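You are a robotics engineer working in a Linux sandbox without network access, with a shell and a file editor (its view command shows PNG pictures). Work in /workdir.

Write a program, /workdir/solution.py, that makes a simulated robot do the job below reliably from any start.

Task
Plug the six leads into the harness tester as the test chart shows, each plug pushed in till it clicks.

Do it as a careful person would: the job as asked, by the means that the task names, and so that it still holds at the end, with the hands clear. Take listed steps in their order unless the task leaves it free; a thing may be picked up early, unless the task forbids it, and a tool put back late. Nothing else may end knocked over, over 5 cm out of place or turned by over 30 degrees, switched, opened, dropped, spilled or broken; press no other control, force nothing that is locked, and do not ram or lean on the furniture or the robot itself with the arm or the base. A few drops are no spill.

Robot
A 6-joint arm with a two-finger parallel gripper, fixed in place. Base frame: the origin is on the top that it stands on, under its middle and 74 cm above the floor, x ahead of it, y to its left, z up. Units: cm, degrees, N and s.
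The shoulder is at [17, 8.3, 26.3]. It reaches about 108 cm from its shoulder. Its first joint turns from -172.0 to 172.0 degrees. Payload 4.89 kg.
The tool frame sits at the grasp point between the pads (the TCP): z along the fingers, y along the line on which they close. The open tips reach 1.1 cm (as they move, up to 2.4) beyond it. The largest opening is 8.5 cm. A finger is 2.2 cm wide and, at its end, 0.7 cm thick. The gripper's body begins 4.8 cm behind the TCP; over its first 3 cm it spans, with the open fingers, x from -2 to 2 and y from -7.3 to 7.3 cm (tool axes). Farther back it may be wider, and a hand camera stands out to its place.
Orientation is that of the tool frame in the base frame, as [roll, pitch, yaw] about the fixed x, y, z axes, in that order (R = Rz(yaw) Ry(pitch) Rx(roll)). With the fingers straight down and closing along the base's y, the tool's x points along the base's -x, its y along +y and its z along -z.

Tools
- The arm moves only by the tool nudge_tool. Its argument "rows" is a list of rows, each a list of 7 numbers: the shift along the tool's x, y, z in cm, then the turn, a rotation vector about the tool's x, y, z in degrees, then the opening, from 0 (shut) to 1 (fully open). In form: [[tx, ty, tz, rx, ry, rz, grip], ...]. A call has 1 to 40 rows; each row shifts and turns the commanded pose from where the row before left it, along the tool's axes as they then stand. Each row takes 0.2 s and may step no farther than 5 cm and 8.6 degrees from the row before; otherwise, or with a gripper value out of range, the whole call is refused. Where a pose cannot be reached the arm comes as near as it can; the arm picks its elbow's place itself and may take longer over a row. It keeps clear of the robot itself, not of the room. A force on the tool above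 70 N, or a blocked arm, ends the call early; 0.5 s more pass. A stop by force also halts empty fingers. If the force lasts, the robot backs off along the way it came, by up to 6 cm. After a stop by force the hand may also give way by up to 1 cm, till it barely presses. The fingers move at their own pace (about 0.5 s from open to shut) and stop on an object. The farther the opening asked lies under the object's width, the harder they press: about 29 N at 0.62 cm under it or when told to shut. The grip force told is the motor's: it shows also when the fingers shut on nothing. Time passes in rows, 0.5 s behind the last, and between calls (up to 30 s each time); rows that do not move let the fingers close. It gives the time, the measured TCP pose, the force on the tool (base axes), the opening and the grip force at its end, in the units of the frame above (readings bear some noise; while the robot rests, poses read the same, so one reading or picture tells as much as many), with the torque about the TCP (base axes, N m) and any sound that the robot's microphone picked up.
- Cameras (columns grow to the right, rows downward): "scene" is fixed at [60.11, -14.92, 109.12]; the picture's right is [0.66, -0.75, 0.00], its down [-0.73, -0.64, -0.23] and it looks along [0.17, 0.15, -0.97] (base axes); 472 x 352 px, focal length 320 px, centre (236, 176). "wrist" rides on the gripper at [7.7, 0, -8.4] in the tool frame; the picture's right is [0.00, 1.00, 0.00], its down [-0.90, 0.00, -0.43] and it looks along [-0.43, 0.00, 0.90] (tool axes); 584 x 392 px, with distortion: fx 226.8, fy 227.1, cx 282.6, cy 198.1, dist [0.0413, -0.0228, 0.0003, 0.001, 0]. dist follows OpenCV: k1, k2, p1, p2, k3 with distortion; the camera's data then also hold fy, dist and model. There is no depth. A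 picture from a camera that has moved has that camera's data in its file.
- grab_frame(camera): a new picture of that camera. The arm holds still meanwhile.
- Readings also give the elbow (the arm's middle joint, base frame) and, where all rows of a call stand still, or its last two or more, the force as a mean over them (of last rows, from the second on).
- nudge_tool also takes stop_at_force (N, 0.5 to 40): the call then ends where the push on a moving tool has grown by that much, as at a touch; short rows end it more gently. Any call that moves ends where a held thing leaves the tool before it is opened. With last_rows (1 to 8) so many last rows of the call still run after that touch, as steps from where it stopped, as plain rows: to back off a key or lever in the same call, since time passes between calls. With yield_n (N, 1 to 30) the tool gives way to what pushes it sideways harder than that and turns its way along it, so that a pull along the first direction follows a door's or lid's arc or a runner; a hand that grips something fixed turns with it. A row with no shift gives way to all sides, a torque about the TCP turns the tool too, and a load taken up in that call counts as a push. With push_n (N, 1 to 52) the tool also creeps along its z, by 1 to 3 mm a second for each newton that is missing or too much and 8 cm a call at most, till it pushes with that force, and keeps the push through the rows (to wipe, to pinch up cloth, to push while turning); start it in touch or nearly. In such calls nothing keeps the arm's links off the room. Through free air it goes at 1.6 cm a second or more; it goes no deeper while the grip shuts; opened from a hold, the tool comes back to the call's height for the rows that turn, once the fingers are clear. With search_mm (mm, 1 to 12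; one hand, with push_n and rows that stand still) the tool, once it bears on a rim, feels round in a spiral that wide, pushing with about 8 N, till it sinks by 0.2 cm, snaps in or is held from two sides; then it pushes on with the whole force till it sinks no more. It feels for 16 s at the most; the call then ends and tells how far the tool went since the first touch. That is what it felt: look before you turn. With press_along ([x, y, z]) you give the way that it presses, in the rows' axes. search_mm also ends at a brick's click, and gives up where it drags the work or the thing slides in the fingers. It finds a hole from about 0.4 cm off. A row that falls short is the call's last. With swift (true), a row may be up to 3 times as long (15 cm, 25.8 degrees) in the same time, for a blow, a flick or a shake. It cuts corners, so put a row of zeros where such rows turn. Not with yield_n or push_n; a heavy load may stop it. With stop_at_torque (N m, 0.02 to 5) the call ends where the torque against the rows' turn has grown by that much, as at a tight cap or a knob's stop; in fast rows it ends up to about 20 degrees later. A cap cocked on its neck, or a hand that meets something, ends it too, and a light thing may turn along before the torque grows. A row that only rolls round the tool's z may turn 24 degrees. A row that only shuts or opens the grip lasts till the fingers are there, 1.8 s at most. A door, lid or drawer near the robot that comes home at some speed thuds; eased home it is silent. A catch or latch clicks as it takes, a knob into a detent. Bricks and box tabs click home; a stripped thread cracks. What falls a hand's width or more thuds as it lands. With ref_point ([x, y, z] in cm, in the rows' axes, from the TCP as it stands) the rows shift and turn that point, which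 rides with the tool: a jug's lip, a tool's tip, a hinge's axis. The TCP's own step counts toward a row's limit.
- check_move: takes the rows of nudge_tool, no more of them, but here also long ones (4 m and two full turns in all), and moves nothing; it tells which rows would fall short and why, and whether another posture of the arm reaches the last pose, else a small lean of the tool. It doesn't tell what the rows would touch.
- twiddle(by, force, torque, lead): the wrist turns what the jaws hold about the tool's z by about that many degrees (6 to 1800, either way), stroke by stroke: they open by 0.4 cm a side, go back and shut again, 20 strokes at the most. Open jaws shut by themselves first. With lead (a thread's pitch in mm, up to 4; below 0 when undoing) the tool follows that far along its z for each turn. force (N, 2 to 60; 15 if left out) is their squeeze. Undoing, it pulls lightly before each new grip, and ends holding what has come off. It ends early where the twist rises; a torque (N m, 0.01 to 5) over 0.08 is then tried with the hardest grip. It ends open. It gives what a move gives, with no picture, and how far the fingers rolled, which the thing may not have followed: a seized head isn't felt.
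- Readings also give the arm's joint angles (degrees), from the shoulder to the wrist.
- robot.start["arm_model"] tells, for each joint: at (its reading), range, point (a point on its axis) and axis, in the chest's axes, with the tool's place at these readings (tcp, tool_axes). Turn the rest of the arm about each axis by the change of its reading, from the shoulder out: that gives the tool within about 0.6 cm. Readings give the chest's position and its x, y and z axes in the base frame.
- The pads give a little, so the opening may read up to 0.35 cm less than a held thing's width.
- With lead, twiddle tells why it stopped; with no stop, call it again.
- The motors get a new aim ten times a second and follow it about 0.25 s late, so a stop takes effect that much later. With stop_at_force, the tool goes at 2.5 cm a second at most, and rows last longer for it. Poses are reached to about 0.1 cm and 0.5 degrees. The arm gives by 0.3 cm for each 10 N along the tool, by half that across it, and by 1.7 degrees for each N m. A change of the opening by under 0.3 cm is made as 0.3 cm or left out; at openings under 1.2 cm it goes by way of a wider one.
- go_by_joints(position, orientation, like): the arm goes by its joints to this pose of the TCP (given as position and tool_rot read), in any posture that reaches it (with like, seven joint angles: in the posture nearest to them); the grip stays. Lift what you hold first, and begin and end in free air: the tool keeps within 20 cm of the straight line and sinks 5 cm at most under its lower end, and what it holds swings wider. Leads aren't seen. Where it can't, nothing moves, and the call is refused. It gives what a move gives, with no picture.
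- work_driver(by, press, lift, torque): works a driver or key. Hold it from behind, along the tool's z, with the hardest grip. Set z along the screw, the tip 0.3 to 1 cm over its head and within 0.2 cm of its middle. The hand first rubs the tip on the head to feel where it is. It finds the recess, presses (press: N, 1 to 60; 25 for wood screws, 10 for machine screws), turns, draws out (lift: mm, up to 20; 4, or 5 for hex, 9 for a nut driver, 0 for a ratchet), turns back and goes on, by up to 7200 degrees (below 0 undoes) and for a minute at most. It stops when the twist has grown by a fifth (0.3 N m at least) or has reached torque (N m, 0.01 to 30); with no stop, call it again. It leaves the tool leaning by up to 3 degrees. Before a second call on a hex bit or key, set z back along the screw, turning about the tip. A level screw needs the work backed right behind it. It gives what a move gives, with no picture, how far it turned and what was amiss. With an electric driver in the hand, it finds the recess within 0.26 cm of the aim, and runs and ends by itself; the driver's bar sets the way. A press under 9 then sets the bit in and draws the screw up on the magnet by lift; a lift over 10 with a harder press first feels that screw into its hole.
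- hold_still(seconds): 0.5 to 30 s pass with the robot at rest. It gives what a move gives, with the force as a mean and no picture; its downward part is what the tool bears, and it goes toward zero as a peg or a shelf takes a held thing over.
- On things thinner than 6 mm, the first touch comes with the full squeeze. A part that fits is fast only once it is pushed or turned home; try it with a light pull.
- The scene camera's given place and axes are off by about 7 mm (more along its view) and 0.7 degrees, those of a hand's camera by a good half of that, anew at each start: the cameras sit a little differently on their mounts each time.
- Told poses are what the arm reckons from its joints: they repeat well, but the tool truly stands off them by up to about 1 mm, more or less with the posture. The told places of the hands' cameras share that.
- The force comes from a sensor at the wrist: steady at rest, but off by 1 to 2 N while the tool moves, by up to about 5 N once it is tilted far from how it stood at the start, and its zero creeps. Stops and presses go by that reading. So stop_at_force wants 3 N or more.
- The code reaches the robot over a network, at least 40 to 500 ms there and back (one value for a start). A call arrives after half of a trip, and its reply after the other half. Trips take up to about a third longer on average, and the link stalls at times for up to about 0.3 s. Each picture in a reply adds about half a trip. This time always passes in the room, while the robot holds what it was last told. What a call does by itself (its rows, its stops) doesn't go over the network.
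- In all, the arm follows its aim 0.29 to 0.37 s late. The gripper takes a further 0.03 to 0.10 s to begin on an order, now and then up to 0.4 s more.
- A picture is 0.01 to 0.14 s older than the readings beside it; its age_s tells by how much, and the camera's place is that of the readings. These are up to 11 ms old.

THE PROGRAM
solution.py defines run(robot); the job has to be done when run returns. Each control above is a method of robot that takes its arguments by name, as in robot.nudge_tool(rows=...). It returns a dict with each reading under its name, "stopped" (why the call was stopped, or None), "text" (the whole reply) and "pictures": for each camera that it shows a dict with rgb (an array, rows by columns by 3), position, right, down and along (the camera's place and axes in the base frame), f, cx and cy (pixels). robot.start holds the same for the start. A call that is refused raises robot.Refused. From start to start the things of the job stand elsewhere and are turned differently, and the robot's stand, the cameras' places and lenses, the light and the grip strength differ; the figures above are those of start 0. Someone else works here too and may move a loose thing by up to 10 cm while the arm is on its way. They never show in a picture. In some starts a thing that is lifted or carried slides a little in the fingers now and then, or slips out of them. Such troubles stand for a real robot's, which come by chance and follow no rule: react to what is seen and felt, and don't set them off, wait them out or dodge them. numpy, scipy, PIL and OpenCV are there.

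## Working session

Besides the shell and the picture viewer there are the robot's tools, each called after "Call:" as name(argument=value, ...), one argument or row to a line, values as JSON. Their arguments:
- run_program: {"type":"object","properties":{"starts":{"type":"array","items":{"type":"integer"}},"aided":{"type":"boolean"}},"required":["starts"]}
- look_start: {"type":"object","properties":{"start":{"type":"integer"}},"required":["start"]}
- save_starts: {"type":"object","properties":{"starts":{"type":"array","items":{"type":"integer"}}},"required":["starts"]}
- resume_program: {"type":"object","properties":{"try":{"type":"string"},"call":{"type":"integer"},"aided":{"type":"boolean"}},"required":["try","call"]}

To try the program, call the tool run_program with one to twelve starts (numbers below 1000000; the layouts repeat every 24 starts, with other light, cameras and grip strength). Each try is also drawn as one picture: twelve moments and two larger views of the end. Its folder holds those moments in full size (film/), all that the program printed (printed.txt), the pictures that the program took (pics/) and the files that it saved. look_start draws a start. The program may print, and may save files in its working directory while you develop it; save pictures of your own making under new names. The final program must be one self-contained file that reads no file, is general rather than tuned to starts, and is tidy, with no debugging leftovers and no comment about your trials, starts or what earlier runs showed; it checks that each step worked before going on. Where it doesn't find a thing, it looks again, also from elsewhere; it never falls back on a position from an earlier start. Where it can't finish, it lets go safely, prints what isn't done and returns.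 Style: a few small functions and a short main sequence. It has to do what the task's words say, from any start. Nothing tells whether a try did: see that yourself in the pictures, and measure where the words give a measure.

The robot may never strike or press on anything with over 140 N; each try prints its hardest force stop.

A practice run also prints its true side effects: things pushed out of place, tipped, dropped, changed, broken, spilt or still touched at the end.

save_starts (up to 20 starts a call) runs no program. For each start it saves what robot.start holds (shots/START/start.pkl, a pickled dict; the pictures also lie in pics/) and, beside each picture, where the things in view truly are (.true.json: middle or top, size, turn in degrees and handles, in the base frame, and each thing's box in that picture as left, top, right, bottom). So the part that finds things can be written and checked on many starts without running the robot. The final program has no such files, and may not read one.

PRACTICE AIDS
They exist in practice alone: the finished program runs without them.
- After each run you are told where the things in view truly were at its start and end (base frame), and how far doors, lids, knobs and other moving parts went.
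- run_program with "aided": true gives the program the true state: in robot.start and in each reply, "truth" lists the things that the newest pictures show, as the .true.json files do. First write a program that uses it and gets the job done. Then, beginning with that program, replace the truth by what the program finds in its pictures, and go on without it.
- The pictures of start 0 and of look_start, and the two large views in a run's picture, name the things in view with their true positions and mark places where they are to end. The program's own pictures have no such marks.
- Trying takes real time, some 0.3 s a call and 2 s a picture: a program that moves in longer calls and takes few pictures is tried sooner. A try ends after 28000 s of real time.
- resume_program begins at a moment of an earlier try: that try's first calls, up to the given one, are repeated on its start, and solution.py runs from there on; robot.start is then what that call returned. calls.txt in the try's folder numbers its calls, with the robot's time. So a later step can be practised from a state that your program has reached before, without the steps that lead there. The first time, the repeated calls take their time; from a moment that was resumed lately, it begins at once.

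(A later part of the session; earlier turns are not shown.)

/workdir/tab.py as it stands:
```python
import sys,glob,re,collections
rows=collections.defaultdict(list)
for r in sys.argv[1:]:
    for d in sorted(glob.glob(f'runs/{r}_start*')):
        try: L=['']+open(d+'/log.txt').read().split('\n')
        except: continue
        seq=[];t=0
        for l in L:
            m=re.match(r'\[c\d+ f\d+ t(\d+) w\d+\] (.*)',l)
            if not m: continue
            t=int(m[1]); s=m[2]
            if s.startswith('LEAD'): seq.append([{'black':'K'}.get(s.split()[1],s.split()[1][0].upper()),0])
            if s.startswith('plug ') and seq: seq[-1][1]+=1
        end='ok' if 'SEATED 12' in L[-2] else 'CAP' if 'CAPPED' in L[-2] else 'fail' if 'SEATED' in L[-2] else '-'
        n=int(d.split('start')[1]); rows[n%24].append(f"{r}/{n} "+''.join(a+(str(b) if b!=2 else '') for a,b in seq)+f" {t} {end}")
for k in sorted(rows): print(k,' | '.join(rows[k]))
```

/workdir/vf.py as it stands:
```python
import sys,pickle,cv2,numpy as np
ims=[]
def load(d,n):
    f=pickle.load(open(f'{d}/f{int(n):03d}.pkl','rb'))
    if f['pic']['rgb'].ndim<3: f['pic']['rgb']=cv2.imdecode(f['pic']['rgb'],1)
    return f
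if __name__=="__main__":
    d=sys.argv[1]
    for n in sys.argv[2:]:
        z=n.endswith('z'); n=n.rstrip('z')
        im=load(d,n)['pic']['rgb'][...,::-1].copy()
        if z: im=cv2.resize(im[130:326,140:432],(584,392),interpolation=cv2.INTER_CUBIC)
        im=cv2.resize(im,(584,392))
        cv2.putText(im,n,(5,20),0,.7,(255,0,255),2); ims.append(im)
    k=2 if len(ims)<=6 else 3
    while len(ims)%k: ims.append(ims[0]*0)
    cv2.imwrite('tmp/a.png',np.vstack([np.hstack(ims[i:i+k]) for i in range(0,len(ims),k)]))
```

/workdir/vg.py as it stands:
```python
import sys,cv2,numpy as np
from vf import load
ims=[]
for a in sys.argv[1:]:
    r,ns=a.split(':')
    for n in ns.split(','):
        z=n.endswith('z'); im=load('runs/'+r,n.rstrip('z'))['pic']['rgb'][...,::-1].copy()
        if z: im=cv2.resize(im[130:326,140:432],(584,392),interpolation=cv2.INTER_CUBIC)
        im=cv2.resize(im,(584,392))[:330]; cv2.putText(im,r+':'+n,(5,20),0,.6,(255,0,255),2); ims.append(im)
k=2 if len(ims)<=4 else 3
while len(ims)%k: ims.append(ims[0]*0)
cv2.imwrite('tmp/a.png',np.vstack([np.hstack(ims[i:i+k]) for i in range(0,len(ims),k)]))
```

View /workdir/start0/pics/000_wrist.png

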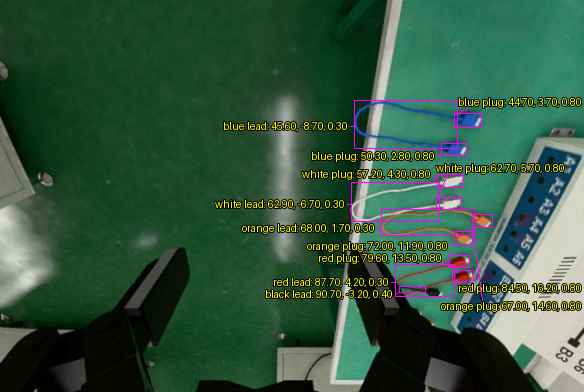

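Call:
run_program(
  starts=[396,395,393,397,388,392,394,399,401,385,407,384],
  aided=true,
)

```text
start 396: the program ran to its end; ended at 1105 s after 530 calls; force stops 0; side effects: none; picture: runs/051_start396/film.png
truly, at the start (base frame, cm): red lead middle [80.0, 2.0, 0.8]; red plug middle [79.3, 15.0, 0.8], turned -4.0 degrees; red plug middle [85.6, 12.5, 0.8], turned -12.0 degrees; blue lead middle [42.7, -1.7, 0.3]; blue plug middle [42.1, 10.6, 0.8], turned -10.0 degrees; blue plug middle [47.6, 9.7, 0.8], turned -10.0 degrees; yellow lead middle [101.4, 5.4, 0.3]; yellow plug middle [105.7, 17.1, 0.8], turned -33.0 degrees; yellow plug middle [110.4, 14.0, 0.8], turned -33.0 degrees; white lead middle [58.8, 3.2, 0.3]; white plug middle [57.3, 15.5, 0.8], turned -6.0 degrees; white plug middle [62.9, 14.9, 0.8], turned -6.0 degrees; orange lead middle [75.8, -5.7, 0.3]; orange plug middle [70.9, 5.6, 0.8], turned 11.0 degrees; orange plug middle [76.3, 6.7, 0.8], turned 8.0 degrees; black lead middle [87.4, -6.2, 0.3]
truly, at the end (base frame, cm): red lead middle [67.6, 10.1, 2.4]; red plug middle [51.5, 18.1, 4.6], turned 0.0 degrees; red plug middle [83.7, 18.1, 4.6], turned 0.0 degrees; blue lead middle [67.8, 7.7, 2.5]; blue plug middle [55.7, 18.1, 4.6], turned 0.0 degrees; blue plug middle [79.5, 18.1, 4.6], turned 0.0 degrees; yellow lead middle [75.9, 9.6, 3.5]; yellow plug middle [59.9, 18.1, 4.6], turned 0.0 degrees; yellow plug middle [92.1, 18.1, 4.6], turned 0.0 degrees; white lead middle [80.2, 9.9, 3.4]; white plug middle [64.1, 18.1, 4.7], turned 0.0 degrees; white plug middle [96.3, 18.1, 4.6], turned 0.0 degrees; orange lead middle [84.4, 9.9, 2.6]; orange plug middle [68.3, 18.1, 4.6], turned 0.0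 degrees; orange plug middle [100.5, 18.1, 4.6], turned 0.0 degrees; black lead middle [80.2, 6.7, 2.2]
All twelve plugs have clicked in and sit as the chart shows.

start 395: the program crashed; ended at 3200 s after 1689 calls; force stops 0; side effects: ht orange lead is still touched; picture: runs/051_start395/film.png
truly, at the start (base frame, cm): red lead middle [82.1, 2.3, 0.3]; red plug middle [81.0, 14.6, 0.8], turned -8.0 degrees; red plug middle [86.5, 13.8, 0.8], turned -8.0 degrees; blue lead middle [40.4, 0.8, 0.3]; blue plug middle [39.3, 13.2, 0.8], turned -8.0 degrees; blue plug middle [44.8, 12.4, 0.8], turned -8.0 degrees; yellow lead middle [99.4, -7.0, 0.5]; yellow plug middle [103.2, 4.4, 0.8], turned -38.0 degrees; yellow plug middle [109.0, 1.6, 0.8], turned -33.0 degrees; white lead middle [56.0, -1.6, 0.3]; white plug middle [52.6, 10.3, 0.8], turned 3.0 degrees; white plug middle [58.2, 10.6, 0.8], turned 3.0 degrees; orange lead middle [69.2, 0.4, 0.3]; orange plug middle [65.6, 12.3, 0.8], turned 4.0 degrees; orange plug middle [71.2, 12.6, 0.8], turned 4.0 degrees; black lead middle [98.4, -7.6, 0.5]
truly, at the end (base frame, cm): red lead middle [68.0, 10.8, 2.4]; red plug middle [51.5, 18.1, 4.6], turned 1.0 degrees; red plug middle [83.7, 18.1, 4.6], turned 0.0 degrees; blue lead middle [67.6, 7.7, 2.5]; blue plug middle [55.7, 18.1, 4.6], turned 0.0 degrees; blue plug middle [79.5, 18.1, 4.6], turned 0.0 degrees; yellow lead middle [75.0, 11.0, 2.1]; yellow plug middle [59.9, 18.1, 4.5], turned 0.0 degrees; yellow plug middle [92.1, 18.1, 4.6], turned 0.0 degrees; white lead middle [79.9, 10.1, 2.4]; white plug middle [64.1, 18.1, 4.6], turned 0.0 degrees; white plug middle [96.1, 18.0, 4.6], turned -5.0 degrees; orange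 lead middle [83.6, 9.7, 2.2]; orange plug middle [68.3, 18.1, 4.6], turned 0.0 degrees; orange plug middle [100.3, 18.0, 4.6], turned -6.0 degrees; black lead middle [78.4, 10.6, 1.6]
Traceback (most recent call last):
  File "solution.py", line 1733, in run
    plug_all(bench)
    ~~~~~~~~^^^^^^^
  File "solution.py", line 1710, in plug_all
    if not all(plug_in(bench, colour) for _ in range(2) if bench.open_sockets(colour)):
           ~~~^^^^^^^^^^^^^^^^^^^^^^^^^^^^^^^^^^^^^^^^^^^^^^^^^^^^^^^^^^^^^^^^^^^^^^^^
  File "solution.py", line 1710, in <genexpr>
    if not all(plug_in(bench, colour) for _ in range(2) if bench.open_sockets(colour)):
               ~~~~~~~^^^^^^^^^^^^^^^
  File "solution.py", line 1580, in plug_in
    if not (risk > 0 and pull_free(bench, plug, sights, socket, budget=0.8 + 5 * risk)) and grasp:
                         ~~~~~~~~~^^^^^^^^^^^^^^^^^^^^^^^^^^^^^^^^^^^^^^^^^^^^^^^^^^^^
  File "solution.py", line 1225, in pull_free
    let_go(bench)
    ~~~~~~^^^^^^^
  File "solution.py", line 1051, in let_go
    arm.grip(np.clip(arm.reply["grip_width"] + 0.9, 1.6, FULL_OPEN))
    ~~~~~~~~^^^^^^^^^^^^^^^^^^^^^^^^^^^^^^^^^^^^^^^^^^^^^^^^^^^^^^^^
  File "solution.py", line 241, in grip
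    self.reply = self.call("nudge_tool", rows=[[0, 0, 0, 0, 0, 0, opening / FULL_OPEN]])
                 ~~~~~~~~~^^^^^^^^^^^^^^^^^^^^^^^^^^^^^^^^^^^^^^^^^^^^^^^^^^^^^^^^^^^^^^
  File "solution.py", line 210, in call
    reply = getattr(self.robot, control)(**arguments)
  File "solution.py", line 1656, in call
    if r.get('clock', 0) > CAP: log('CAPPED', sorted(set(COLOUR_OF) - s.bench.seated)); raise RuntimeError('cap')
                                                                                        ^^^^^^^^^^^^^^^^^^^^^^^^^
RuntimeError: cap

start 393: the program ran to its end; ended at 1127 s after 544 calls; force stops 0; side effects: none; picture: runs/051_start393/film.png
truly, at the start (base frame, cm): red lead middle [83.5, -5.9, 0.4]; red plug middle [77.9, 5.2, 0.8], turned 15.0 degrees; red plug middle [83.3, 6.4, 0.8], turned 14.0 degrees; blue lead middle [45.7, -3.6, 0.3]; blue plug middle [41.2, 8.0, 0.8], turned 8.0 degrees; blue plug middle [46.7, 8.8, 0.8], turned 8.0 degrees; yellow lead middle [106.1, -3.9, 0.3]; yellow plug middle [105.3, 8.5, 0.8], turned -9.0 degrees; yellow plug middle [110.9, 7.6, 0.8], turned -9.0 degrees; white lead middle [63.4, -5.8, 0.3]; white plug middle [55.6, 3.8, 0.8], turned 26.0 degrees; white plug middle [60.6, 6.3, 0.8], turned 26.0 degrees; orange lead middle [75.4, 4.3, 0.5]; orange plug middle [72.3, 16.3, 0.8], turned -1.0 degrees; orange plug middle [77.9, 16.2, 0.8], turned -1.0 degrees; black lead middle [89.7, -3.9, 0.4]
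truly, at the end (base frame, cm): red lead middle [67.6, 9.9, 2.8]; red plug middle [51.5, 18.1, 4.6], turned 0.0 degrees; red plug middle [83.7, 18.1, 4.6], turned 0.0 degrees; blue lead middle [67.8, 7.7, 2.5]; blue plug middle [55.7, 18.1, 4.6], turned 0.0 degrees; blue plug middle [79.5, 18.1, 4.6], turned 0.0 degrees; yellow lead middle [75.9, 9.6, 3.4]; yellow plug middle [59.9, 18.1, 4.6], turned 0.0 degrees; yellow plug middle [92.1, 18.1, 4.6], turned 0.0 degrees; white lead middle [80.2, 9.8, 3.2]; white plug middle [64.1, 18.1, 4.6], turned 0.0 degrees; white plug middle [96.3, 18.1, 4.6], turned 0.0 degrees; orange lead middle [84.4, 9.8, 2.3]; orange plug middle [68.3, 18.1, 4.6], turned 0.0 degrees; orange plug middle [100.5, 18.1, 4.6], turned 0.0 degrees; black lead middle [79.7, 6.9, 2.1]
All twelve plugs have clicked in and sit as the chart shows.

start 397: the program ran to its end; ended at 1046 s after 485 calls; force stops 0; side effects: none; picture: runs/051_start397/film.png
truly, at the start (base frame, cm): red lead middle [82.9, -3.8, 0.4]; red plug middle [78.4, 7.8, 0.8], turned 9.0 degrees; red plug middle [84.2, 8.6, 0.8], turned 6.0 degrees; blue lead middle [50.9, -7.7, 0.3]; blue plug middle [45.9, 3.7, 0.8], turned 10.0 degrees; blue plug middle [51.4, 4.7, 0.8], turned 10.0 degrees; yellow lead middle [100.5, -2.5, 0.3]; yellow plug middle [102.5, 9.8, 0.8], turned -22.0 degrees; yellow plug middle [107.7, 7.7, 0.8], turned -22.0 degrees; white lead middle [61.8, 4.7, 0.3]; white plug middle [56.2, 15.9, 0.8], turned 14.0 degrees; white plug middle [61.6, 17.1, 0.8], turned 14.0 degrees; orange lead middle [79.8, 2.4, 0.3]; orange plug middle [72.8, 12.5, 0.8], turned 21.0 degrees; orange plug middle [77.9, 14.8, 0.8], turned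 22.0 degrees; black lead middle [85.7, 3.2, 0.5]
truly, at the end (base frame, cm): red lead middle [67.8, 10.1, 2.9]; red plug middle [51.5, 18.1, 4.6], turned 0.0 degrees; red plug middle [83.7, 18.1, 4.6], turned 0.0 degrees; blue lead middle [67.8, 7.7, 2.6]; blue plug middle [55.7, 18.1, 4.6], turned 0.0 degrees; blue plug middle [79.5, 18.1, 4.6], turned 0.0 degrees; yellow lead middle [75.9, 9.6, 3.6]; yellow plug middle [59.9, 18.1, 4.6], turned 0.0 degrees; yellow plug middle [92.1, 18.1, 4.6], turned 0.0 degrees; white lead middle [80.1, 9.7, 3.3]; white plug middle [64.1, 18.1, 4.6], turned 0.0 degrees; white plug middle [96.3, 18.1, 4.6], turned 0.0 degrees; orange lead middle [84.3, 9.7, 3.0]; orange plug middle [68.3, 18.1, 4.6], turned 0.0 degrees; orange plug middle [100.5, 18.1, 4.6], turned 0.0 degrees; black lead middle [79.4, 7.0, 1.9]
All twelve plugs have clicked in and sit as the chart shows.

start 388: the program ran to its end; ended at 2018 s after 1018 calls; force stops 0; side effects: none; picture: runs/051_start388/film.png
truly, at the start (base frame, cm): red lead middle [87.5, -4.0, 0.3]; red plug middle [78.3, 4.4, 0.8], turned 35.0 degrees; red plug middle [82.9, 7.6, 0.8], turned 35.0 degrees; blue lead middle [38.5, 4.5, 0.3]; blue plug middle [42.2, 16.3, 0.8], turned -31.0 degrees; blue plug middle [47.1, 13.4, 0.8], turned -31.0 degrees; yellow lead middle [103.6, 5.0, 0.3]; white lead middle [52.9, -7.2, 0.3]; white plug middle [56.6, 4.6, 0.8], turned -30.0 degrees; white plug middle [61.4, 1.8, 0.8], turned -30.0 degrees; orange lead middle [64.5, 0.9, 0.3]; orange plug middle [59.7, 12.4, 0.8], turned -28.0 degrees; orange plug middle [64.7, 9.8, 0.8], turned -28.0 degrees; black lead middle [85.0, 3.7, 0.9]; black plug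 middle [88.2, 15.5, 0.8], turned -28.0 degrees
truly, at the end (base frame, cm): red lead middle [68.3, 10.3, 1.9]; red plug middle [51.5, 18.1, 4.6], turned 0.0 degrees; red plug middle [83.7, 18.1, 4.5], turned 0.0 degrees; blue lead middle [66.8, 8.1, 2.6]; blue plug middle [55.7, 18.1, 4.6], turned 0.0 degrees; blue plug middle [79.5, 18.1, 4.6], turned 0.0 degrees; yellow lead middle [75.8, 11.5, 3.9]; yellow plug middle [59.9, 18.1, 4.6], turned 1.0 degrees; yellow plug middle [92.1, 18.1, 4.6], turned -1.0 degrees; white lead middle [79.6, 11.2, 3.9]; white plug middle [64.1, 18.1, 4.6], turned 0.0 degrees; white plug middle [96.3, 18.1, 4.6], turned 0.0 degrees; orange lead middle [84.6, 9.9, 2.9]; orange plug middle [68.3, 18.1, 4.5], turned 0.0 degrees; orange plug middle [100.5, 18.1, 4.6], turned 0.0 degrees; black lead middle [76.1, 8.4, 2.2]
All twelve plugs have clicked in and sit as the chart shows.

start 392: the program crashed; ended at 3201 s after 1494 calls; force stops 0; side effects: ht white lead is still touched; picture: runs/051_start392/film.png
truly, at the start (base frame, cm): red lead middle [51.8, -3.5, 0.4]; red plug middle [46.1, -14.5, 0.8], turned 139.0 degrees; red plug middle [41.9, -10.9, 0.8], turned 139.0 degrees; blue lead middle [73.7, -41.4, 0.3]; blue plug middle [70.6, -53.4, 0.8], turned 152.0 degrees; yellow lead middle [41.2, 20.7, 0.3]; yellow plug middle [36.9, 9.1, 0.8], turned 146.0 degrees; yellow plug middle [32.2, 12.2, 0.8], turned 146.0 degrees; white lead middle [74.4, -12.7, 0.4]; white plug middle [71.9, -24.8, 0.8], turned 155.0 degrees; white plug middle [66.8, -22.5, 0.9], turned 157.0 degrees; orange lead middle [62.7, -18.9, 0.3]; orange plug middle [50.4, -21.1, 0.8], turned 113.0 degrees; black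 lead middle [51.4, 1.1, 0.4]; black plug middle [39.5, -3.8, 0.8], turned 103.0 degrees; black plug middle [39.8, 0.7, 0.8], turned 109.0 degrees
truly, at the end (base frame, cm): red lead middle [58.1, -22.7, 2.2]; red plug middle [63.9, -40.0, 4.6], turned 138.0 degrees; red plug middle [41.2, -17.3, 4.6], turned 134.0 degrees; blue lead middle [59.8, -21.3, 2.5]; blue plug middle [61.0, -37.1, 4.6], turned 135.0 degrees; blue plug middle [44.1, -20.3, 4.6], turned 135.0 degrees; yellow lead middle [52.6, -16.8, 3.3]; yellow plug middle [58.0, -34.1, 4.6], turned 136.0 degrees; yellow plug middle [35.2, -11.4, 4.6], turned 135.0 degrees; white lead middle [49.1, -14.1, 2.3]; white plug middle [55.2, -30.9, 4.7], turned 135.0 degrees; white plug middle [32.2, -8.4, 4.6], turned 135.0 degrees; orange lead middle [46.8, -11.7, 2.5]; orange plug middle [52.0, -28.2, 4.6], turned 135.0 degrees; orange plug middle [29.4, -5.5, 4.6], turned 131.0 degrees; black lead middle [48.8, -15.6, 2.7]
Traceback (most recent call last):
  File "solution.py", line 1733, in run
    plug_all(bench)
    ~~~~~~~~^^^^^^^
  File "solution.py", line 1710, in plug_all
    if not all(plug_in(bench, colour) for _ in range(2) if bench.open_sockets(colour)):
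           ~~~^^^^^^^^^^^^^^^^^^^^^^^^^^^^^^^^^^^^^^^^^^^^^^^^^^^^^^^^^^^^^^^^^^^^^^^^
  File "solution.py", line 1710, in <genexpr>
    if not all(plug_in(bench, colour) for _ in range(2) if bench.open_sockets(colour)):
               ~~~~~~~^^^^^^^^^^^^^^^
  File "solution.py", line 1581, in plug_in
    insert(bench, grasp, sights, socket)
    ~~~~~~^^^^^^^^^^^^^^^^^^^^^^^^^^^^^^
  File "solution.py", line 1409, in insert
    return reseat(bench, socket)
  File "solution.py", line 1444, in reseat
    clicked |= tamp(bench, socket)
               ~~~~^^^^^^^^^^^^^^^
  File "solution.py", line 1431, in tamp
    take(bench, grasp_in_socket(bench, socket, 1.1, from_behind=True), opening=1.0)
    ~~~~^^^^^^^^^^^^^^^^^^^^^^^^^^^^^^^^^^^^^^^^^^^^^^^^^^^^^^^^^^^^^^^^^^^^^^^^^^^
  File "solution.py", line 1038, in take
    return arm.grip(opening)
           ~~~~~~~~^^^^^^^^^
  File "solution.py", line 241, in grip
    self.reply = self.call("nudge_tool", rows=[[0, 0, 0, 0, 0, 0, opening / FULL_OPEN]])
                 ~~~~~~~~~^^^^^^^^^^^^^^^^^^^^^^^^^^^^^^^^^^^^^^^^^^^^^^^^^^^^^^^^^^^^^^
  File "solution.py", line 210, in call
    reply = getattr(self.robot, control)(**arguments)
  File "solution.py", line 1656, in call
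    if r.get('clock', 0) > CAP: log('CAPPED', sorted(set(COLOUR_OF) - s.bench.seated)); raise RuntimeError('cap')
                                                                                        ^^^^^^^^^^^^^^^^^^^^^^^^^
RuntimeError: cap

start 394: the program crashed; ended at 3201 s after 1483 calls; force stops 0; side effects: none; picture: runs/051_start394/film.png
truly, at the start (base frame, cm): red lead middle [74.7, 4.6, 0.4]; red plug middle [77.8, 16.6, 0.8], turned -26.0 degrees; red plug middle [82.7, 14.1, 0.8], turned -28.0 degrees; blue lead middle [44.6, 2.7, 0.3]; blue plug middle [42.6, 15.0, 0.8], turned -4.0 degrees; blue plug middle [48.2, 14.6, 0.8], turned -4.0 degrees; yellow lead middle [102.3, -2.5, 0.3]; yellow plug middle [104.0, 9.8, 0.8], turned -21.0 degrees; white lead middle [58.7, -4.3, 0.3]; white plug middle [53.3, 6.8, 0.8], turned 13.0 degrees; white plug middle [58.7, 8.1, 0.8], turned 13.0 degrees; orange lead middle [76.6, -4.4, 0.4]; orange plug middle [70.1, 6.5, 0.8], turned 21.0 degrees; orange plug middle [72.8, 6.5, 1.2], turned 36.0 degrees; black lead middle [92.1, -2.8, 0.3]; black plug middle [88.3, 9.0, 0.8], turned 5.0 degrees
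truly, at the end (base frame, cm): red lead middle [65.6, 13.2, 2.5]; red plug middle [71.1, 8.0, 1.0], turned 65.0 degrees; red plug middle [51.6, 18.0, 4.7], turned -178.0 degrees; blue lead middle [67.7, 7.7, 2.4]; blue plug middle [55.7, 18.1, 4.6], turned 0.0 degrees; yellow lead middle [76.3, 9.9, 2.9]; yellow plug middle [59.9, 18.1, 4.6], turned 1.0 degrees; white lead middle [80.4, 10.1, 2.8]; orange lead middle [84.6, 10.3, 2.0]; black lead middle [84.5, 5.6, 1.3]; black plug middle [74.7, 14.2, 1.2], turned 23.0 degrees
Traceback (most recent call last):
  File "solution.py", line 1733, in run
    plug_all(bench)
    ~~~~~~~~^^^^^^^
  File "solution.py", line 1710, in plug_all
    if not all(plug_in(bench, colour) for _ in range(2) if bench.open_sockets(colour)):
           ~~~^^^^^^^^^^^^^^^^^^^^^^^^^^^^^^^^^^^^^^^^^^^^^^^^^^^^^^^^^^^^^^^^^^^^^^^^
  File "solution.py", line 1710, in <genexpr>
    if not all(plug_in(bench, colour) for _ in range(2) if bench.open_sockets(colour)):
               ~~~~~~~^^^^^^^^^^^^^^^
  File "solution.py", line 1569, in plug_in
    plugs = bench.find(colour)
  File "solution.py", line 826, in find
    finds += find_plugs(self.look_from(np.array(camera, float)), colour)
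                        ~~~~~~~~~~~~~~^^^^^^^^^^^^^^^^^^^^^^^^^
  File "solution.py", line 807, in look_from
    self.travel(pose, FULL_OPEN)
    ~~~~~~~~~~~^^^^^^^^^^^^^^^^^
  File "solution.py", line 789, in travel
    return arm.move(*between, goal)
           ~~~~~~~~^^^^^^^^^^^^^^^^
  File "solution.py", line 226, in move
    self.reply = self.call("nudge_tool", rows=self.rows(stretch), **limit)
                 ~~~~~~~~~^^^^^^^^^^^^^^^^^^^^^^^^^^^^^^^^^^^^^^^^^^^^^^^^
  File "solution.py", line 210, in call
    reply = getattr(self.robot, control)(**arguments)
  File "solution.py", line 1656, in call
    if r.get('clock', 0) > CAP: log('CAPPED', sorted(set(COLOUR_OF) - s.bench.seated)); raise RuntimeError('cap')
                                                                                        ^^^^^^^^^^^^^^^^^^^^^^^^^
RuntimeError: cap

start 399: the program ran to its end; ended at 1593 s after 791 calls; force stops 0; side effects: none; picture: runs/051_start399/film.png
truly, at the start (base frame, cm): red lead middle [85.0, 1.0, 0.3]; red plug middle [80.5, 12.6, 0.8], turned 8.0 degrees; red plug middle [86.0, 13.4, 0.8], turned 8.0 degrees; blue lead middle [36.8, -1.7, 0.3]; blue plug middle [40.1, 10.2, 0.8], turned -29.0 degrees; blue plug middle [45.0, 7.5, 0.8], turned -29.0 degrees; yellow lead middle [105.4, 1.5, 0.4]; white lead middle [52.7, 0.7, 0.3]; white plug middle [52.8, 13.1, 0.8], turned -13.0 degrees; white plug middle [58.2, 11.8, 0.8], turned -13.0 degrees; orange lead middle [67.0, 1.7, 0.3]; orange plug middle [65.5, 14.0, 0.8], turned -6.0 degrees; orange plug middle [71.1, 13.4, 0.8], turned -6.0 degrees; black lead middle [100.9, 3.5, 0.5]; black plug middle [91.5, 11.6, 0.8], turned 35.0 degrees; black plug middle [95.9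, 15.0, 0.8], turned 35.0 degrees
truly, at the end (base frame, cm): red lead middle [68.0, 10.2, 2.6]; red plug middle [51.5, 18.1, 4.6], turned 1.0 degrees; red plug middle [83.7, 18.1, 4.6], turned 0.0 degrees; blue lead middle [67.6, 7.7, 2.5]; blue plug middle [55.7, 18.1, 4.6], turned 0.0 degrees; blue plug middle [79.5, 18.1, 4.6], turned 0.0 degrees; yellow lead middle [76.0, 9.8, 2.7]; yellow plug middle [59.9, 18.1, 4.6], turned 0.0 degrees; yellow plug middle [92.1, 18.1, 4.6], turned 0.0 degrees; white lead middle [80.2, 9.8, 3.1]; white plug middle [64.1, 18.1, 4.6], turned 0.0 degrees; white plug middle [96.3, 18.1, 4.6], turned 0.0 degrees; orange lead middle [84.4, 9.8, 3.0]; orange plug middle [68.3, 18.1, 4.6], turned 0.0 degrees; orange plug middle [100.5, 18.1, 4.6], turned 0.0 degrees; black lead middle [80.1, 8.2, 2.1]
All twelve plugs have clicked in and sit as the chart shows.

start 401: the program ran to its end; ended at 2260 s after 1085 calls; force stops 0; side effects: none; picture: runs/051_start401/film.png
truly, at the start (base frame, cm): red lead middle [86.1, 0.7, 0.3]; red plug middle [78.3, 9.7, 0.8], turned 35.0 degrees; red plug middle [82.9, 13.0, 0.8], turned 36.0 degrees; blue lead middle [43.4, 2.9, 0.3]; blue plug middle [39.7, 14.7, 0.8], turned 4.0 degrees; blue plug middle [45.3, 15.1, 0.8], turned 4.0 degrees; yellow lead middle [102.2, -14.0, 0.0]; yellow plug middle [101.2, -2.3, 0.9], turned -14.0 degrees; yellow plug middle [106.0, -1.8, 0.8], turned -4.0 degrees; white lead middle [62.1, -4.4, 0.3]; white plug middle [57.4, 7.1, 0.8], turned 9.0 degrees; white plug middle [62.9, 7.9, 0.8], turned 9.0 degrees; orange lead middle [71.0, 3.7, 0.3]; orange plug middle [65.7, 15.0, 0.8], turned 12.0 degrees; orange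 plug middle [71.2, 16.2, 0.8], turned 12.0 degrees; black lead middle [95.2, -5.1, 0.5]
truly, at the end (base frame, cm): red lead middle [67.7, 10.4, 2.1]; red plug middle [51.5, 18.1, 4.6], turned 1.0 degrees; red plug middle [83.7, 18.1, 4.7], turned 0.0 degrees; blue lead middle [67.6, 7.8, 2.5]; blue plug middle [55.7, 18.1, 4.6], turned 0.0 degrees; blue plug middle [79.5, 18.1, 4.6], turned 0.0 degrees; yellow lead middle [75.7, 9.9, 2.4]; yellow plug middle [59.9, 18.1, 4.6], turned 0.0 degrees; yellow plug middle [92.1, 18.1, 4.6], turned 0.0 degrees; white lead middle [80.2, 9.8, 2.9]; white plug middle [64.1, 18.1, 4.6], turned 0.0 degrees; white plug middle [96.3, 18.1, 4.6], turned 0.0 degrees; orange lead middle [84.4, 9.9, 2.7]; orange plug middle [68.3, 18.1, 4.6], turned 0.0 degrees; orange plug middle [100.5, 18.1, 4.6], turned 0.0 degrees; black lead middle [79.4, 9.1, 2.0]
All twelve plugs have clicked in and sit as the chart shows.

start 385: the program ran to its end; ended at 1363 s after 629 calls; force stops 0; side effects: none; picture: runs/051_start385/film.png
truly, at the start (base frame, cm): red lead middle [82.9, -1.9, 0.3]; red plug middle [78.8, 9.8, 0.8], turned 6.0 degrees; red plug middle [84.4, 10.4, 0.8], turned 6.0 degrees; blue lead middle [47.2, 5.0, 0.3]; blue plug middle [39.4, 14.5, 0.8], turned 26.0 degrees; blue plug middle [44.4, 17.0, 0.8], turned 26.0 degrees; yellow lead middle [96.7, -7.7, 0.3]; yellow plug middle [94.4, 4.5, 0.8], turned -3.0 degrees; yellow plug middle [100.0, 4.2, 0.8], turned -3.0 degrees; white lead middle [60.1, -5.9, 0.3]; white plug middle [57.5, 6.2, 0.8], turned -1.0 degrees; white plug middle [63.1, 6.1, 0.8], turned -1.0 degrees; orange lead middle [75.4, 5.0, 0.3]; orange plug middle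 [73.3, 15.5, 0.8], turned 18.0 degrees; orange plug middle [78.6, 17.1, 0.8], turned 18.0 degrees; black lead middle [87.1, -9.2, 0.4]
truly, at the end (base frame, cm): red lead middle [67.5, 10.0, 2.5]; red plug middle [51.5, 18.1, 4.6], turned 1.0 degrees; red plug middle [83.7, 18.1, 4.6], turned 0.0 degrees; blue lead middle [67.7, 7.7, 2.6]; blue plug middle [55.7, 18.1, 4.6], turned 0.0 degrees; blue plug middle [79.5, 18.1, 4.6], turned 0.0 degrees; yellow lead middle [76.0, 9.7, 3.1]; yellow plug middle [59.9, 18.1, 4.5], turned 0.0 degrees; yellow plug middle [92.1, 18.1, 4.6], turned 0.0 degrees; white lead middle [80.2, 9.8, 3.2]; white plug middle [64.1, 18.1, 4.6], turned 0.0 degrees; white plug middle [96.3, 18.1, 4.6], turned 0.0 degrees; orange lead middle [83.7, 11.4, 2.0]; orange plug middle [68.3, 18.1, 4.6], turned 0.0 degrees; orange plug middle [100.5, 18.1, 4.5], turned 0.0 degrees; black lead middle [80.1, 6.7, 2.1]
All twelve plugs have clicked in and sit as the chart shows.

start 407: the program ran to its end; ended at 835 s after 406 calls; force stops 0; side effects: none; picture: runs/051_start407/film.png
truly, at the start (base frame, cm): red lead middle [78.7, 1.8, 0.3]; red plug middle [79.9, 14.1, 0.8], turned -19.0 degrees; red plug middle [85.2, 12.3, 0.8], turned -19.0 degrees; blue lead middle [42.0, -10.7, 0.3]; blue plug middle [45.3, 1.3, 0.8], turned -28.0 degrees; blue plug middle [50.2, -1.4, 0.8], turned -28.0 degrees; yellow lead middle [105.0, 1.1, 0.3]; white lead middle [59.1, -0.7, 0.3]; white plug middle [51.2, 9.1, 0.8], turned 28.0 degrees; white plug middle [56.4, 11.2, 0.8], turned 23.0 degrees; orange lead middle [69.7, -5.7, 0.3]; orange plug middle [69.9, 6.4, 0.8], turned -14.0 degrees; orange plug middle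 [74.7, 5.8, 0.8], turned -15.0 degrees; black lead middle [95.1, -4.9, 0.3]
truly, at the end (base frame, cm): red lead middle [67.6, 10.0, 2.6]; red plug middle [51.5, 18.1, 4.6], turned 0.0 degrees; red plug middle [83.7, 18.1, 4.7], turned 0.0 degrees; blue lead middle [67.8, 7.7, 2.5]; blue plug middle [55.7, 18.1, 4.6], turned 0.0 degrees; blue plug middle [79.5, 18.1, 4.6], turned 0.0 degrees; yellow lead middle [76.0, 9.7, 3.0]; yellow plug middle [59.9, 18.1, 4.6], turned 0.0 degrees; yellow plug middle [92.1, 18.1, 4.5], turned 0.0 degrees; white lead middle [80.2, 9.7, 3.3]; white plug middle [64.1, 18.1, 4.6], turned 0.0 degrees; white plug middle [96.3, 18.1, 4.6], turned 0.0 degrees; orange lead middle [84.4, 9.7, 3.1]; orange plug middle [68.3, 18.1, 4.6], turned 0.0 degrees; orange plug middle [100.5, 18.1, 4.6], turned 0.0 degrees; black lead middle [80.2, 6.8, 2.0]
All twelve plugs have clicked in and sit as the chart shows.

start 384: the program ran to its end; ended at 965 s after 421 calls; force stops 0; side effects: none; picture: runs/051_start384/film.png
truly, at the start (base frame, cm): red lead middle [87.7, 4.2, 0.3]; red plug middle [79.6, 13.5, 0.8], turned 27.0 degrees; red plug middle [84.5, 16.2, 0.8], turned 28.0 degrees; blue lead middle [45.6, -8.7, 0.3]; blue plug middle [44.7, 3.7, 0.8], turned -9.0 degrees; blue plug middle [50.3, 2.8, 0.8], turned -9.0 degrees; yellow lead middle [100.0, -0.8, 0.3]; yellow plug middle [102.4, 11.4, 0.8], turned -24.0 degrees; yellow plug middle [107.5, 9.1, 0.8], turned -24.0 degrees; white lead middle [62.9, -6.7, 0.3]; white plug middle [57.2, 4.3, 0.8], turned 14.0 degrees; white plug middle [62.7, 5.7, 0.8], turned 14.0 degrees; orange lead middle [68.0, 1.7, 0.3]; orange plug middle [67.0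, 14.6, 0.8], turned -28.0 degrees; orange plug middle [72.0, 11.9, 0.8], turned -28.0 degrees; black lead middle [90.7, -3.2, 0.4]
truly, at the end (base frame, cm): red lead middle [67.6, 10.0, 2.5]; red plug middle [51.5, 18.1, 4.6], turned 0.0 degrees; red plug middle [83.7, 18.1, 4.6], turned 0.0 degrees; blue lead middle [67.7, 7.7, 2.5]; blue plug middle [55.7, 18.1, 4.6], turned 0.0 degrees; blue plug middle [79.5, 18.1, 4.6], turned 0.0 degrees; yellow lead middle [75.9, 9.8, 3.0]; yellow plug middle [59.9, 18.1, 4.6], turned 0.0 degrees; yellow plug middle [92.1, 18.1, 4.6], turned 0.0 degrees; white lead middle [80.2, 9.8, 3.2]; white plug middle [64.1, 18.1, 4.6], turned 0.0 degrees; white plug middle [96.3, 18.1, 4.6], turned 0.0 degrees; orange lead middle [84.6, 9.8, 3.1]; orange plug middle [68.3, 18.1, 4.6], turned 0.0 degrees; orange plug middle [100.5, 18.1, 4.6], turned 0.0 degrees; black lead middle [80.3, 6.8, 2.0]
All twelve plugs have clicked in and sit as the chart shows.
```

```bash
cd /workdir; cat so.sh; python tab.py 051 2>&1 | head -40; W=130 ./so.sh 051_start394 | head -120
```

```text
#!/bin/bash
# order + unusual lines
for r in "$@"; do echo "== $r"; grep -v 'socket\|aside\|push \|hold\| out \|grasp\|] {\|LEAD\|regrip\|pinch 0.[23]\|tamp' runs/$r/log.txt | sed 's/ TRUE.*//; s/ T\[.*//; s/\[c[0-9]* f\([0-9]*\) t[0-9]* w[0-9]*\]/f\1/; s/TROUBLE the /!/; s/TROUBLE /!/; s/ 0\.0\x27/\x27/g; s/\x27//g; s/  */ /g; s/\.\([] ]\)/\1/g; s/ 0\.8 \]/]/; s/ 0 0 *\]/]/; s/plug //' | cut -c1-${W:-130}; done
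0 051/384 RKYO3WB 965 ok
1 051/385 R3O7K3YWB 1363 ok
4 051/388 R3KO13KWBY6O5 2018 ok
8 051/392 R3K3W3O16K6B3YO10W3 3199 CAP
9 051/393 OR7K3WBY4 1127 ok
10 051/394 O3R17KYWBR12R3 3197 CAP
11 051/395 YK9R3O3WB3K12W4Y9O1K1 3199 CAP
12 051/396 RO3KW4BY3 1105 ok
13 051/397 KR3O5WBY 1046 ok
15 051/399 RYK13O3WB 1593 ok
17 051/401 RYK18RY3OWB 2260 ok
23 051/407 RKYO3WB 836 ok
== 051_start394
f12 ORDER ora0.0<red red3.0<ora bla0.6(drag [ 13 -18]) whi0.6(drag [-21 -18]) blu0.2(drag [-34 -11]) yel0.0
f12 hook end False p[-15.31 -38.11 2.19] a[ 9.4 0.3 -11.6] F[ 0.7 1.4 -0.2]
f17 ORDER ora0.0<red red3.0<ora bla0.6(drag [ 13 -18]) whi0.4 blu0.2(drag [-28 -11]) yel0.0
f17 hook end False p[-32.06 -31.34 2.66] a[ -2.9 0.3 -11.9] F[0.2 1.1 0.1]
f22 ORDER ora0.0<red red3.0<ora bla0.6(drag [ 13 -18]) whi0.4 blu0.0 yel0.0
f22 hook end False p[ 17.01 -38.75 2.18] a[ 3.3 0.2 -12.3] F[0.4 1.6 0.5]
f27 ORDER ora0.0<red red3.0<ora bla0.6 whi0.4 blu0.0 yel0.0
f30 orange B6 [ -3.32 -13.01 1.36] [37.1 -0 5.1] 0.64 0.77
f32 pull orange nose 0.48 0.31 [orange] [ -7.4 -10.9 2.6] [37] lift 0.3 by [-4.7 0.1]
f32 pinch 1.44
f32 pull stopped p[-11.97 -10.72 2.7 ] a[42.3 0 -0.4] F[0.2 0.4 0.5]
f35 orange B6 [ -3.64 -12.57 1.24] [41.9 -0 2.9] 0.86 0.49
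f40 orange A5 [ -6.74 -14.59] [74.4] 0.85 0.49
f47 ORDER red0.0 bla0.0 whi0.4 blu0.0 yel0.0
f50 red A1 [ 0.38 -2.27] [-17.1] 0.73 0.24
f51 lay down [ 10.7 -20.5 0.8] [-63] -30
f54 red A1 [ 10.88 -11.79] [-59.2] 0.83 0.37
f64 red B2 [-21.51 -3.85 1.16] [-5 0 10.8] 0.79 0.08
f65 lay down [-22 -11.3 0.8] [-4] 30
f70 red B2 [-21.38 -9.59 1.26] [14.4 0 9.6] 0.8 0.14
f71 lay down [-23.2 -12.6 0.8] [25] 30
f76 red A1 [-13.25 -24.49] [151.9] 0.84 0.34
f84 red B2 [-22.7 -2.48] [8] 0.65 None
f86 pull red 0.76 0.45 [] [-20.9 -6.7 2.7] [61 0 25] lift 0.7 by [ 1.4 -9.9]
f86 pull stopped p[-20.85 -7.69 3.31] a[60.9 -0.1 24.9] F[ 0.5 -1.3 0.8]
f89 red B2 [-21.75 -2.4] [-1.2 17 -0.6] 0.69 None
f91 pull red 0.83 0.56 [] [-20.8 -6.9 2.7] [48 0 25] lift 4.0 by [ -0.2 -10 ]
f91 pull stopped p[-20.85 -6.88 5.72] a[47.9 0.2 24.9] F[ 0 -1.1 -1.3]
f97 red B2 [-23.4 -2.42 1.15] [28.3 0 -1.7] 0.57 2.79
f99 pull red 1.11 0.59 [] [-21.2 -6.7 5.8] [60 0 25] lift 4.0 by [-0.7 -5.8]
f99 pull stopped p[-21.27 -6.62 7.04] a[60.3 0.1 24.8] F[-0.1 -0.8 -0.6]
f111 red B2 [-23.45 -2.48 1.24] [28.8 -0 -2.2] 0.58 2.88
f113 pull red 1.2 0.74 [] [-20.8 -5.9 2.5] [58 0 45] lift 0.7 by [ 0.2 -7.9]
f113 pull stopped p[-20.85 -7.52 3.15] a[63 0.1 45.1] F[ 0.7 -1.9 0.7]
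f125 red B2 [-25.28 -3.1] [82.9] 0.69 None
f127 pull red 1.35 0.61 [] [-20.6 -6.8 5.6] [72 0 5] lift 0.7 by [ 2.8 -5.1]
f127 pull stopped p[-20.46 -7.16 6.35] a[74.7 -0.2 5.2] F[-0.8 1.9 -0.2]
f134 red B2 [-25.39 -3.2] [89] 0.73 None
f136 pull red 1.35 0.59 [] [-18.9 -4.3 2.7] [40 0 25] lift 0.7 by [ 2.1 -4.3]
f136 [heard: pop]
f146 red B2 [-22.4 -6.96 1.12] [25.2 -0 4.2] 0.77 0.77
f148 failed the did not enter B2
f148 lay down [-22.5 -6.8 1.4] [25 14 4] 0
f148 !did not enter B2
f155 red A1 [-23.15 -7.8 1.18] [103.7 -0 12.2] 0.84 0.39
f160 red B2 [-19.59 -10.41 1.38] [ 25.9 -19.7 20.7] 0.82 0.09
f161 lay down [-24.1 -12.5 0.8] [45] -30
f164 red B2 [-19.67 -9.12 1.41] [ 15.6 -22.5 22.9] 0.75 0.13
f165 lay down [-21.4 -12.2 0.8] [26] -30
f168 red B2 [-20.06 -11.02 1.39] [ 31.5 -20.2 21.2] 0.83 0.09
f169 lay down [ -4.8 -22.2 0.8] [2] 30
f174 red B2 [ -5.9 -18.74 0.98] [-2.9 -0 12.6] 0.63 0.47
f174 !red is not between the fingers
f181 ORDER bla0.0 yel0.0 whi0.0 blu0.0
f184 black A6 [ 13.28 -16.66] [15.8] 0.81 0.14
f189 black B3 [ 11.54 -17.45] [-95.4] 0.8 0.3
f196 ORDER yel0.0 whi0.0 blu0.0
f199 yellow A3 [27.97 -9.64] [-21] 0.9 0.15
f204 yellow B4 [ 10.82 -19.92] [-69.1] 0.88 0.03
f211 ORDER whi0.0 blu0.0
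f214 white B5 [-16.02 -18.1] [6.4] 0.91 0.06
f219 white A4 [ -5.69 -22.36] [92.9] 0.89 0.21
f226 ORDER blu0.0
f229 blue B1 [-28.96 -12.02] [-4] 0.88 0.06
f234 blue A2 [-22.09 -17.9] [82.5] 0.89 0.01
f243 stopped: stopped in row 9: the held thing left the tool; the commanded pose is now the measured one
f262 ORDER red0.0
f266 red B2 [ -7.72 -14.34 1.1 ] [-14.1 -0 17.4] 0.58 1.75
f268 pull red nose 1.64 0.7 [] [ -7.7 -14.9 3.1] [-0 0 39] lift 0.3 by [-3.3 2.9]
f268 pinch 1.63
f275 red B2 [-10.84 -12.68 1.14] [-32.8 -0 15.6] 0.58 2.13
f277 pull red nose 1.67 0.62 [] [-11 -13.1 3.1] [-19 0 38] lift 0.3 by [-2.2 3.8]
f277 stopped: stopped in row 1: the held thing left the tool; the commanded pose is now the measured one
f277 pinch 1.63
f277 pull stopped p[-10.9 -13.08 3.15] a[-18.8 -0.1 37.7] F[-2.1 -1.3 -1.7]
f289 red B2 [-10.71 -13.1 1.12] [-19.9 -0 14.1] 0.67 1.28
f290 [heard: thud]
f290 !red is not between the fingers
f304 red B2 [-10.54 -13.07 1.63] [13.1 0 26.2] 0.74 0.61
f306 lay down [-8.6 -8.4 0.8] [-4] 0
f309 red B2 [ -7.12 -11.77 1.14] [41 -0 8.3] 0.75 1.57
f311 pull red nose 2.14 1.09 [] [ -7.6 -11.4 3.3] [55 0 30] lift 0.3 by [2 4.3]
f311 pinch 1.92
f311 pull stopped p[-5.64 -7.1 3.39] a[21.1 -0.1 30.4] F[-3.1 -3.3 -0.1]
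f323 red B2 [ -4.93 -10.76] [51.2] 0.48 3.02
f325 pull red 4.7 2.1 [] [-4.5 -5.9 2.5] [24 0 45] lift 0.7 by [-18.9 -4.4]
f325 landed p[-3.95 -6.98 3.52] a[23.7 0 45.1] F[-0.3 -6.4 -0.8]
f325 !fingers came down on something
f339 red B2 [ -4.88 -11.16 1.29] [57.1 0 0.5] 0.51 2.39
f342 !another lead is between the fingers with the red plug
f356 red B2 [ -4.93 -10.98] [51.9] 0.53 2.83
f358 !fingers ran into something
f372 red B2 [ -4.51 -10.71] [56.7] 0.58 2.9
f375 !another lead is between the fingers with the red plug
f389 red B2 [ -4.56 -10.7] [49.6] 0.61 2.79
f392 !another lead is between the fingers with the red plug
f406 red B2 [ -4.72 -11 1.24] [62.2 -0 -0.9] 0.52 3.03
f408 !red is not between the fingers
f422 red B2 [ -4.93 -11.3] [67.8] 0.46 3.15
f425 !another lead is between the fingers with the red plug
f446 ORDER red0.0
f458 red B2 [ -4.94 -11.44 0.97] [67.2 -0 9.6] 0.47 2.99
f460 pull red 4.59 1.98 [] [-5 -6 2.7] [-1 0 25] lift 0.7 by [-16.3 -6.4]
f460 landed p[-4.89 -6.52 3.91] a[-1.1 -0.1 25 ] F[-1 -3.3 1 ]
f460 !fingers came down on something
f474 red B2 [ -4.88 -11.51] [68.3] 0.44 3.22
f476 pull red 5.33 2.86 [] [-5.2 -5.9 2.5] [-1 0 45] lift 0.7 by [ 0.4 -3.4]
f476 landed p[-5.1 -6.78 3.32] a[-1 0 44.8] F[-2.1 -6 0.4]
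f476 !fingers came down on something
f490 red B2 [ -4.9 -11.45 1.01] [66.9 -0 9.6] 0.47 3.22
f492 pull red 4.28 2.24 [] [-4.6 -6.2 2.7] [12 0 25] lift 0.7 by [-4.2 -1.3]
f492 landed p[-4.54 -6.48 3.31] a[12.3 0.1 25 ] F[-2 -2.1 1.2]
f492 !fingers came down on something
f492 [heard: pop]
f505 CAPPED [A6, B2]
```

```bash
cd /workdir && python vg.py 051_start394:9,28,45,49,53,62,69,74,76,83,86,108 && echo ok
```

```text
ok
```

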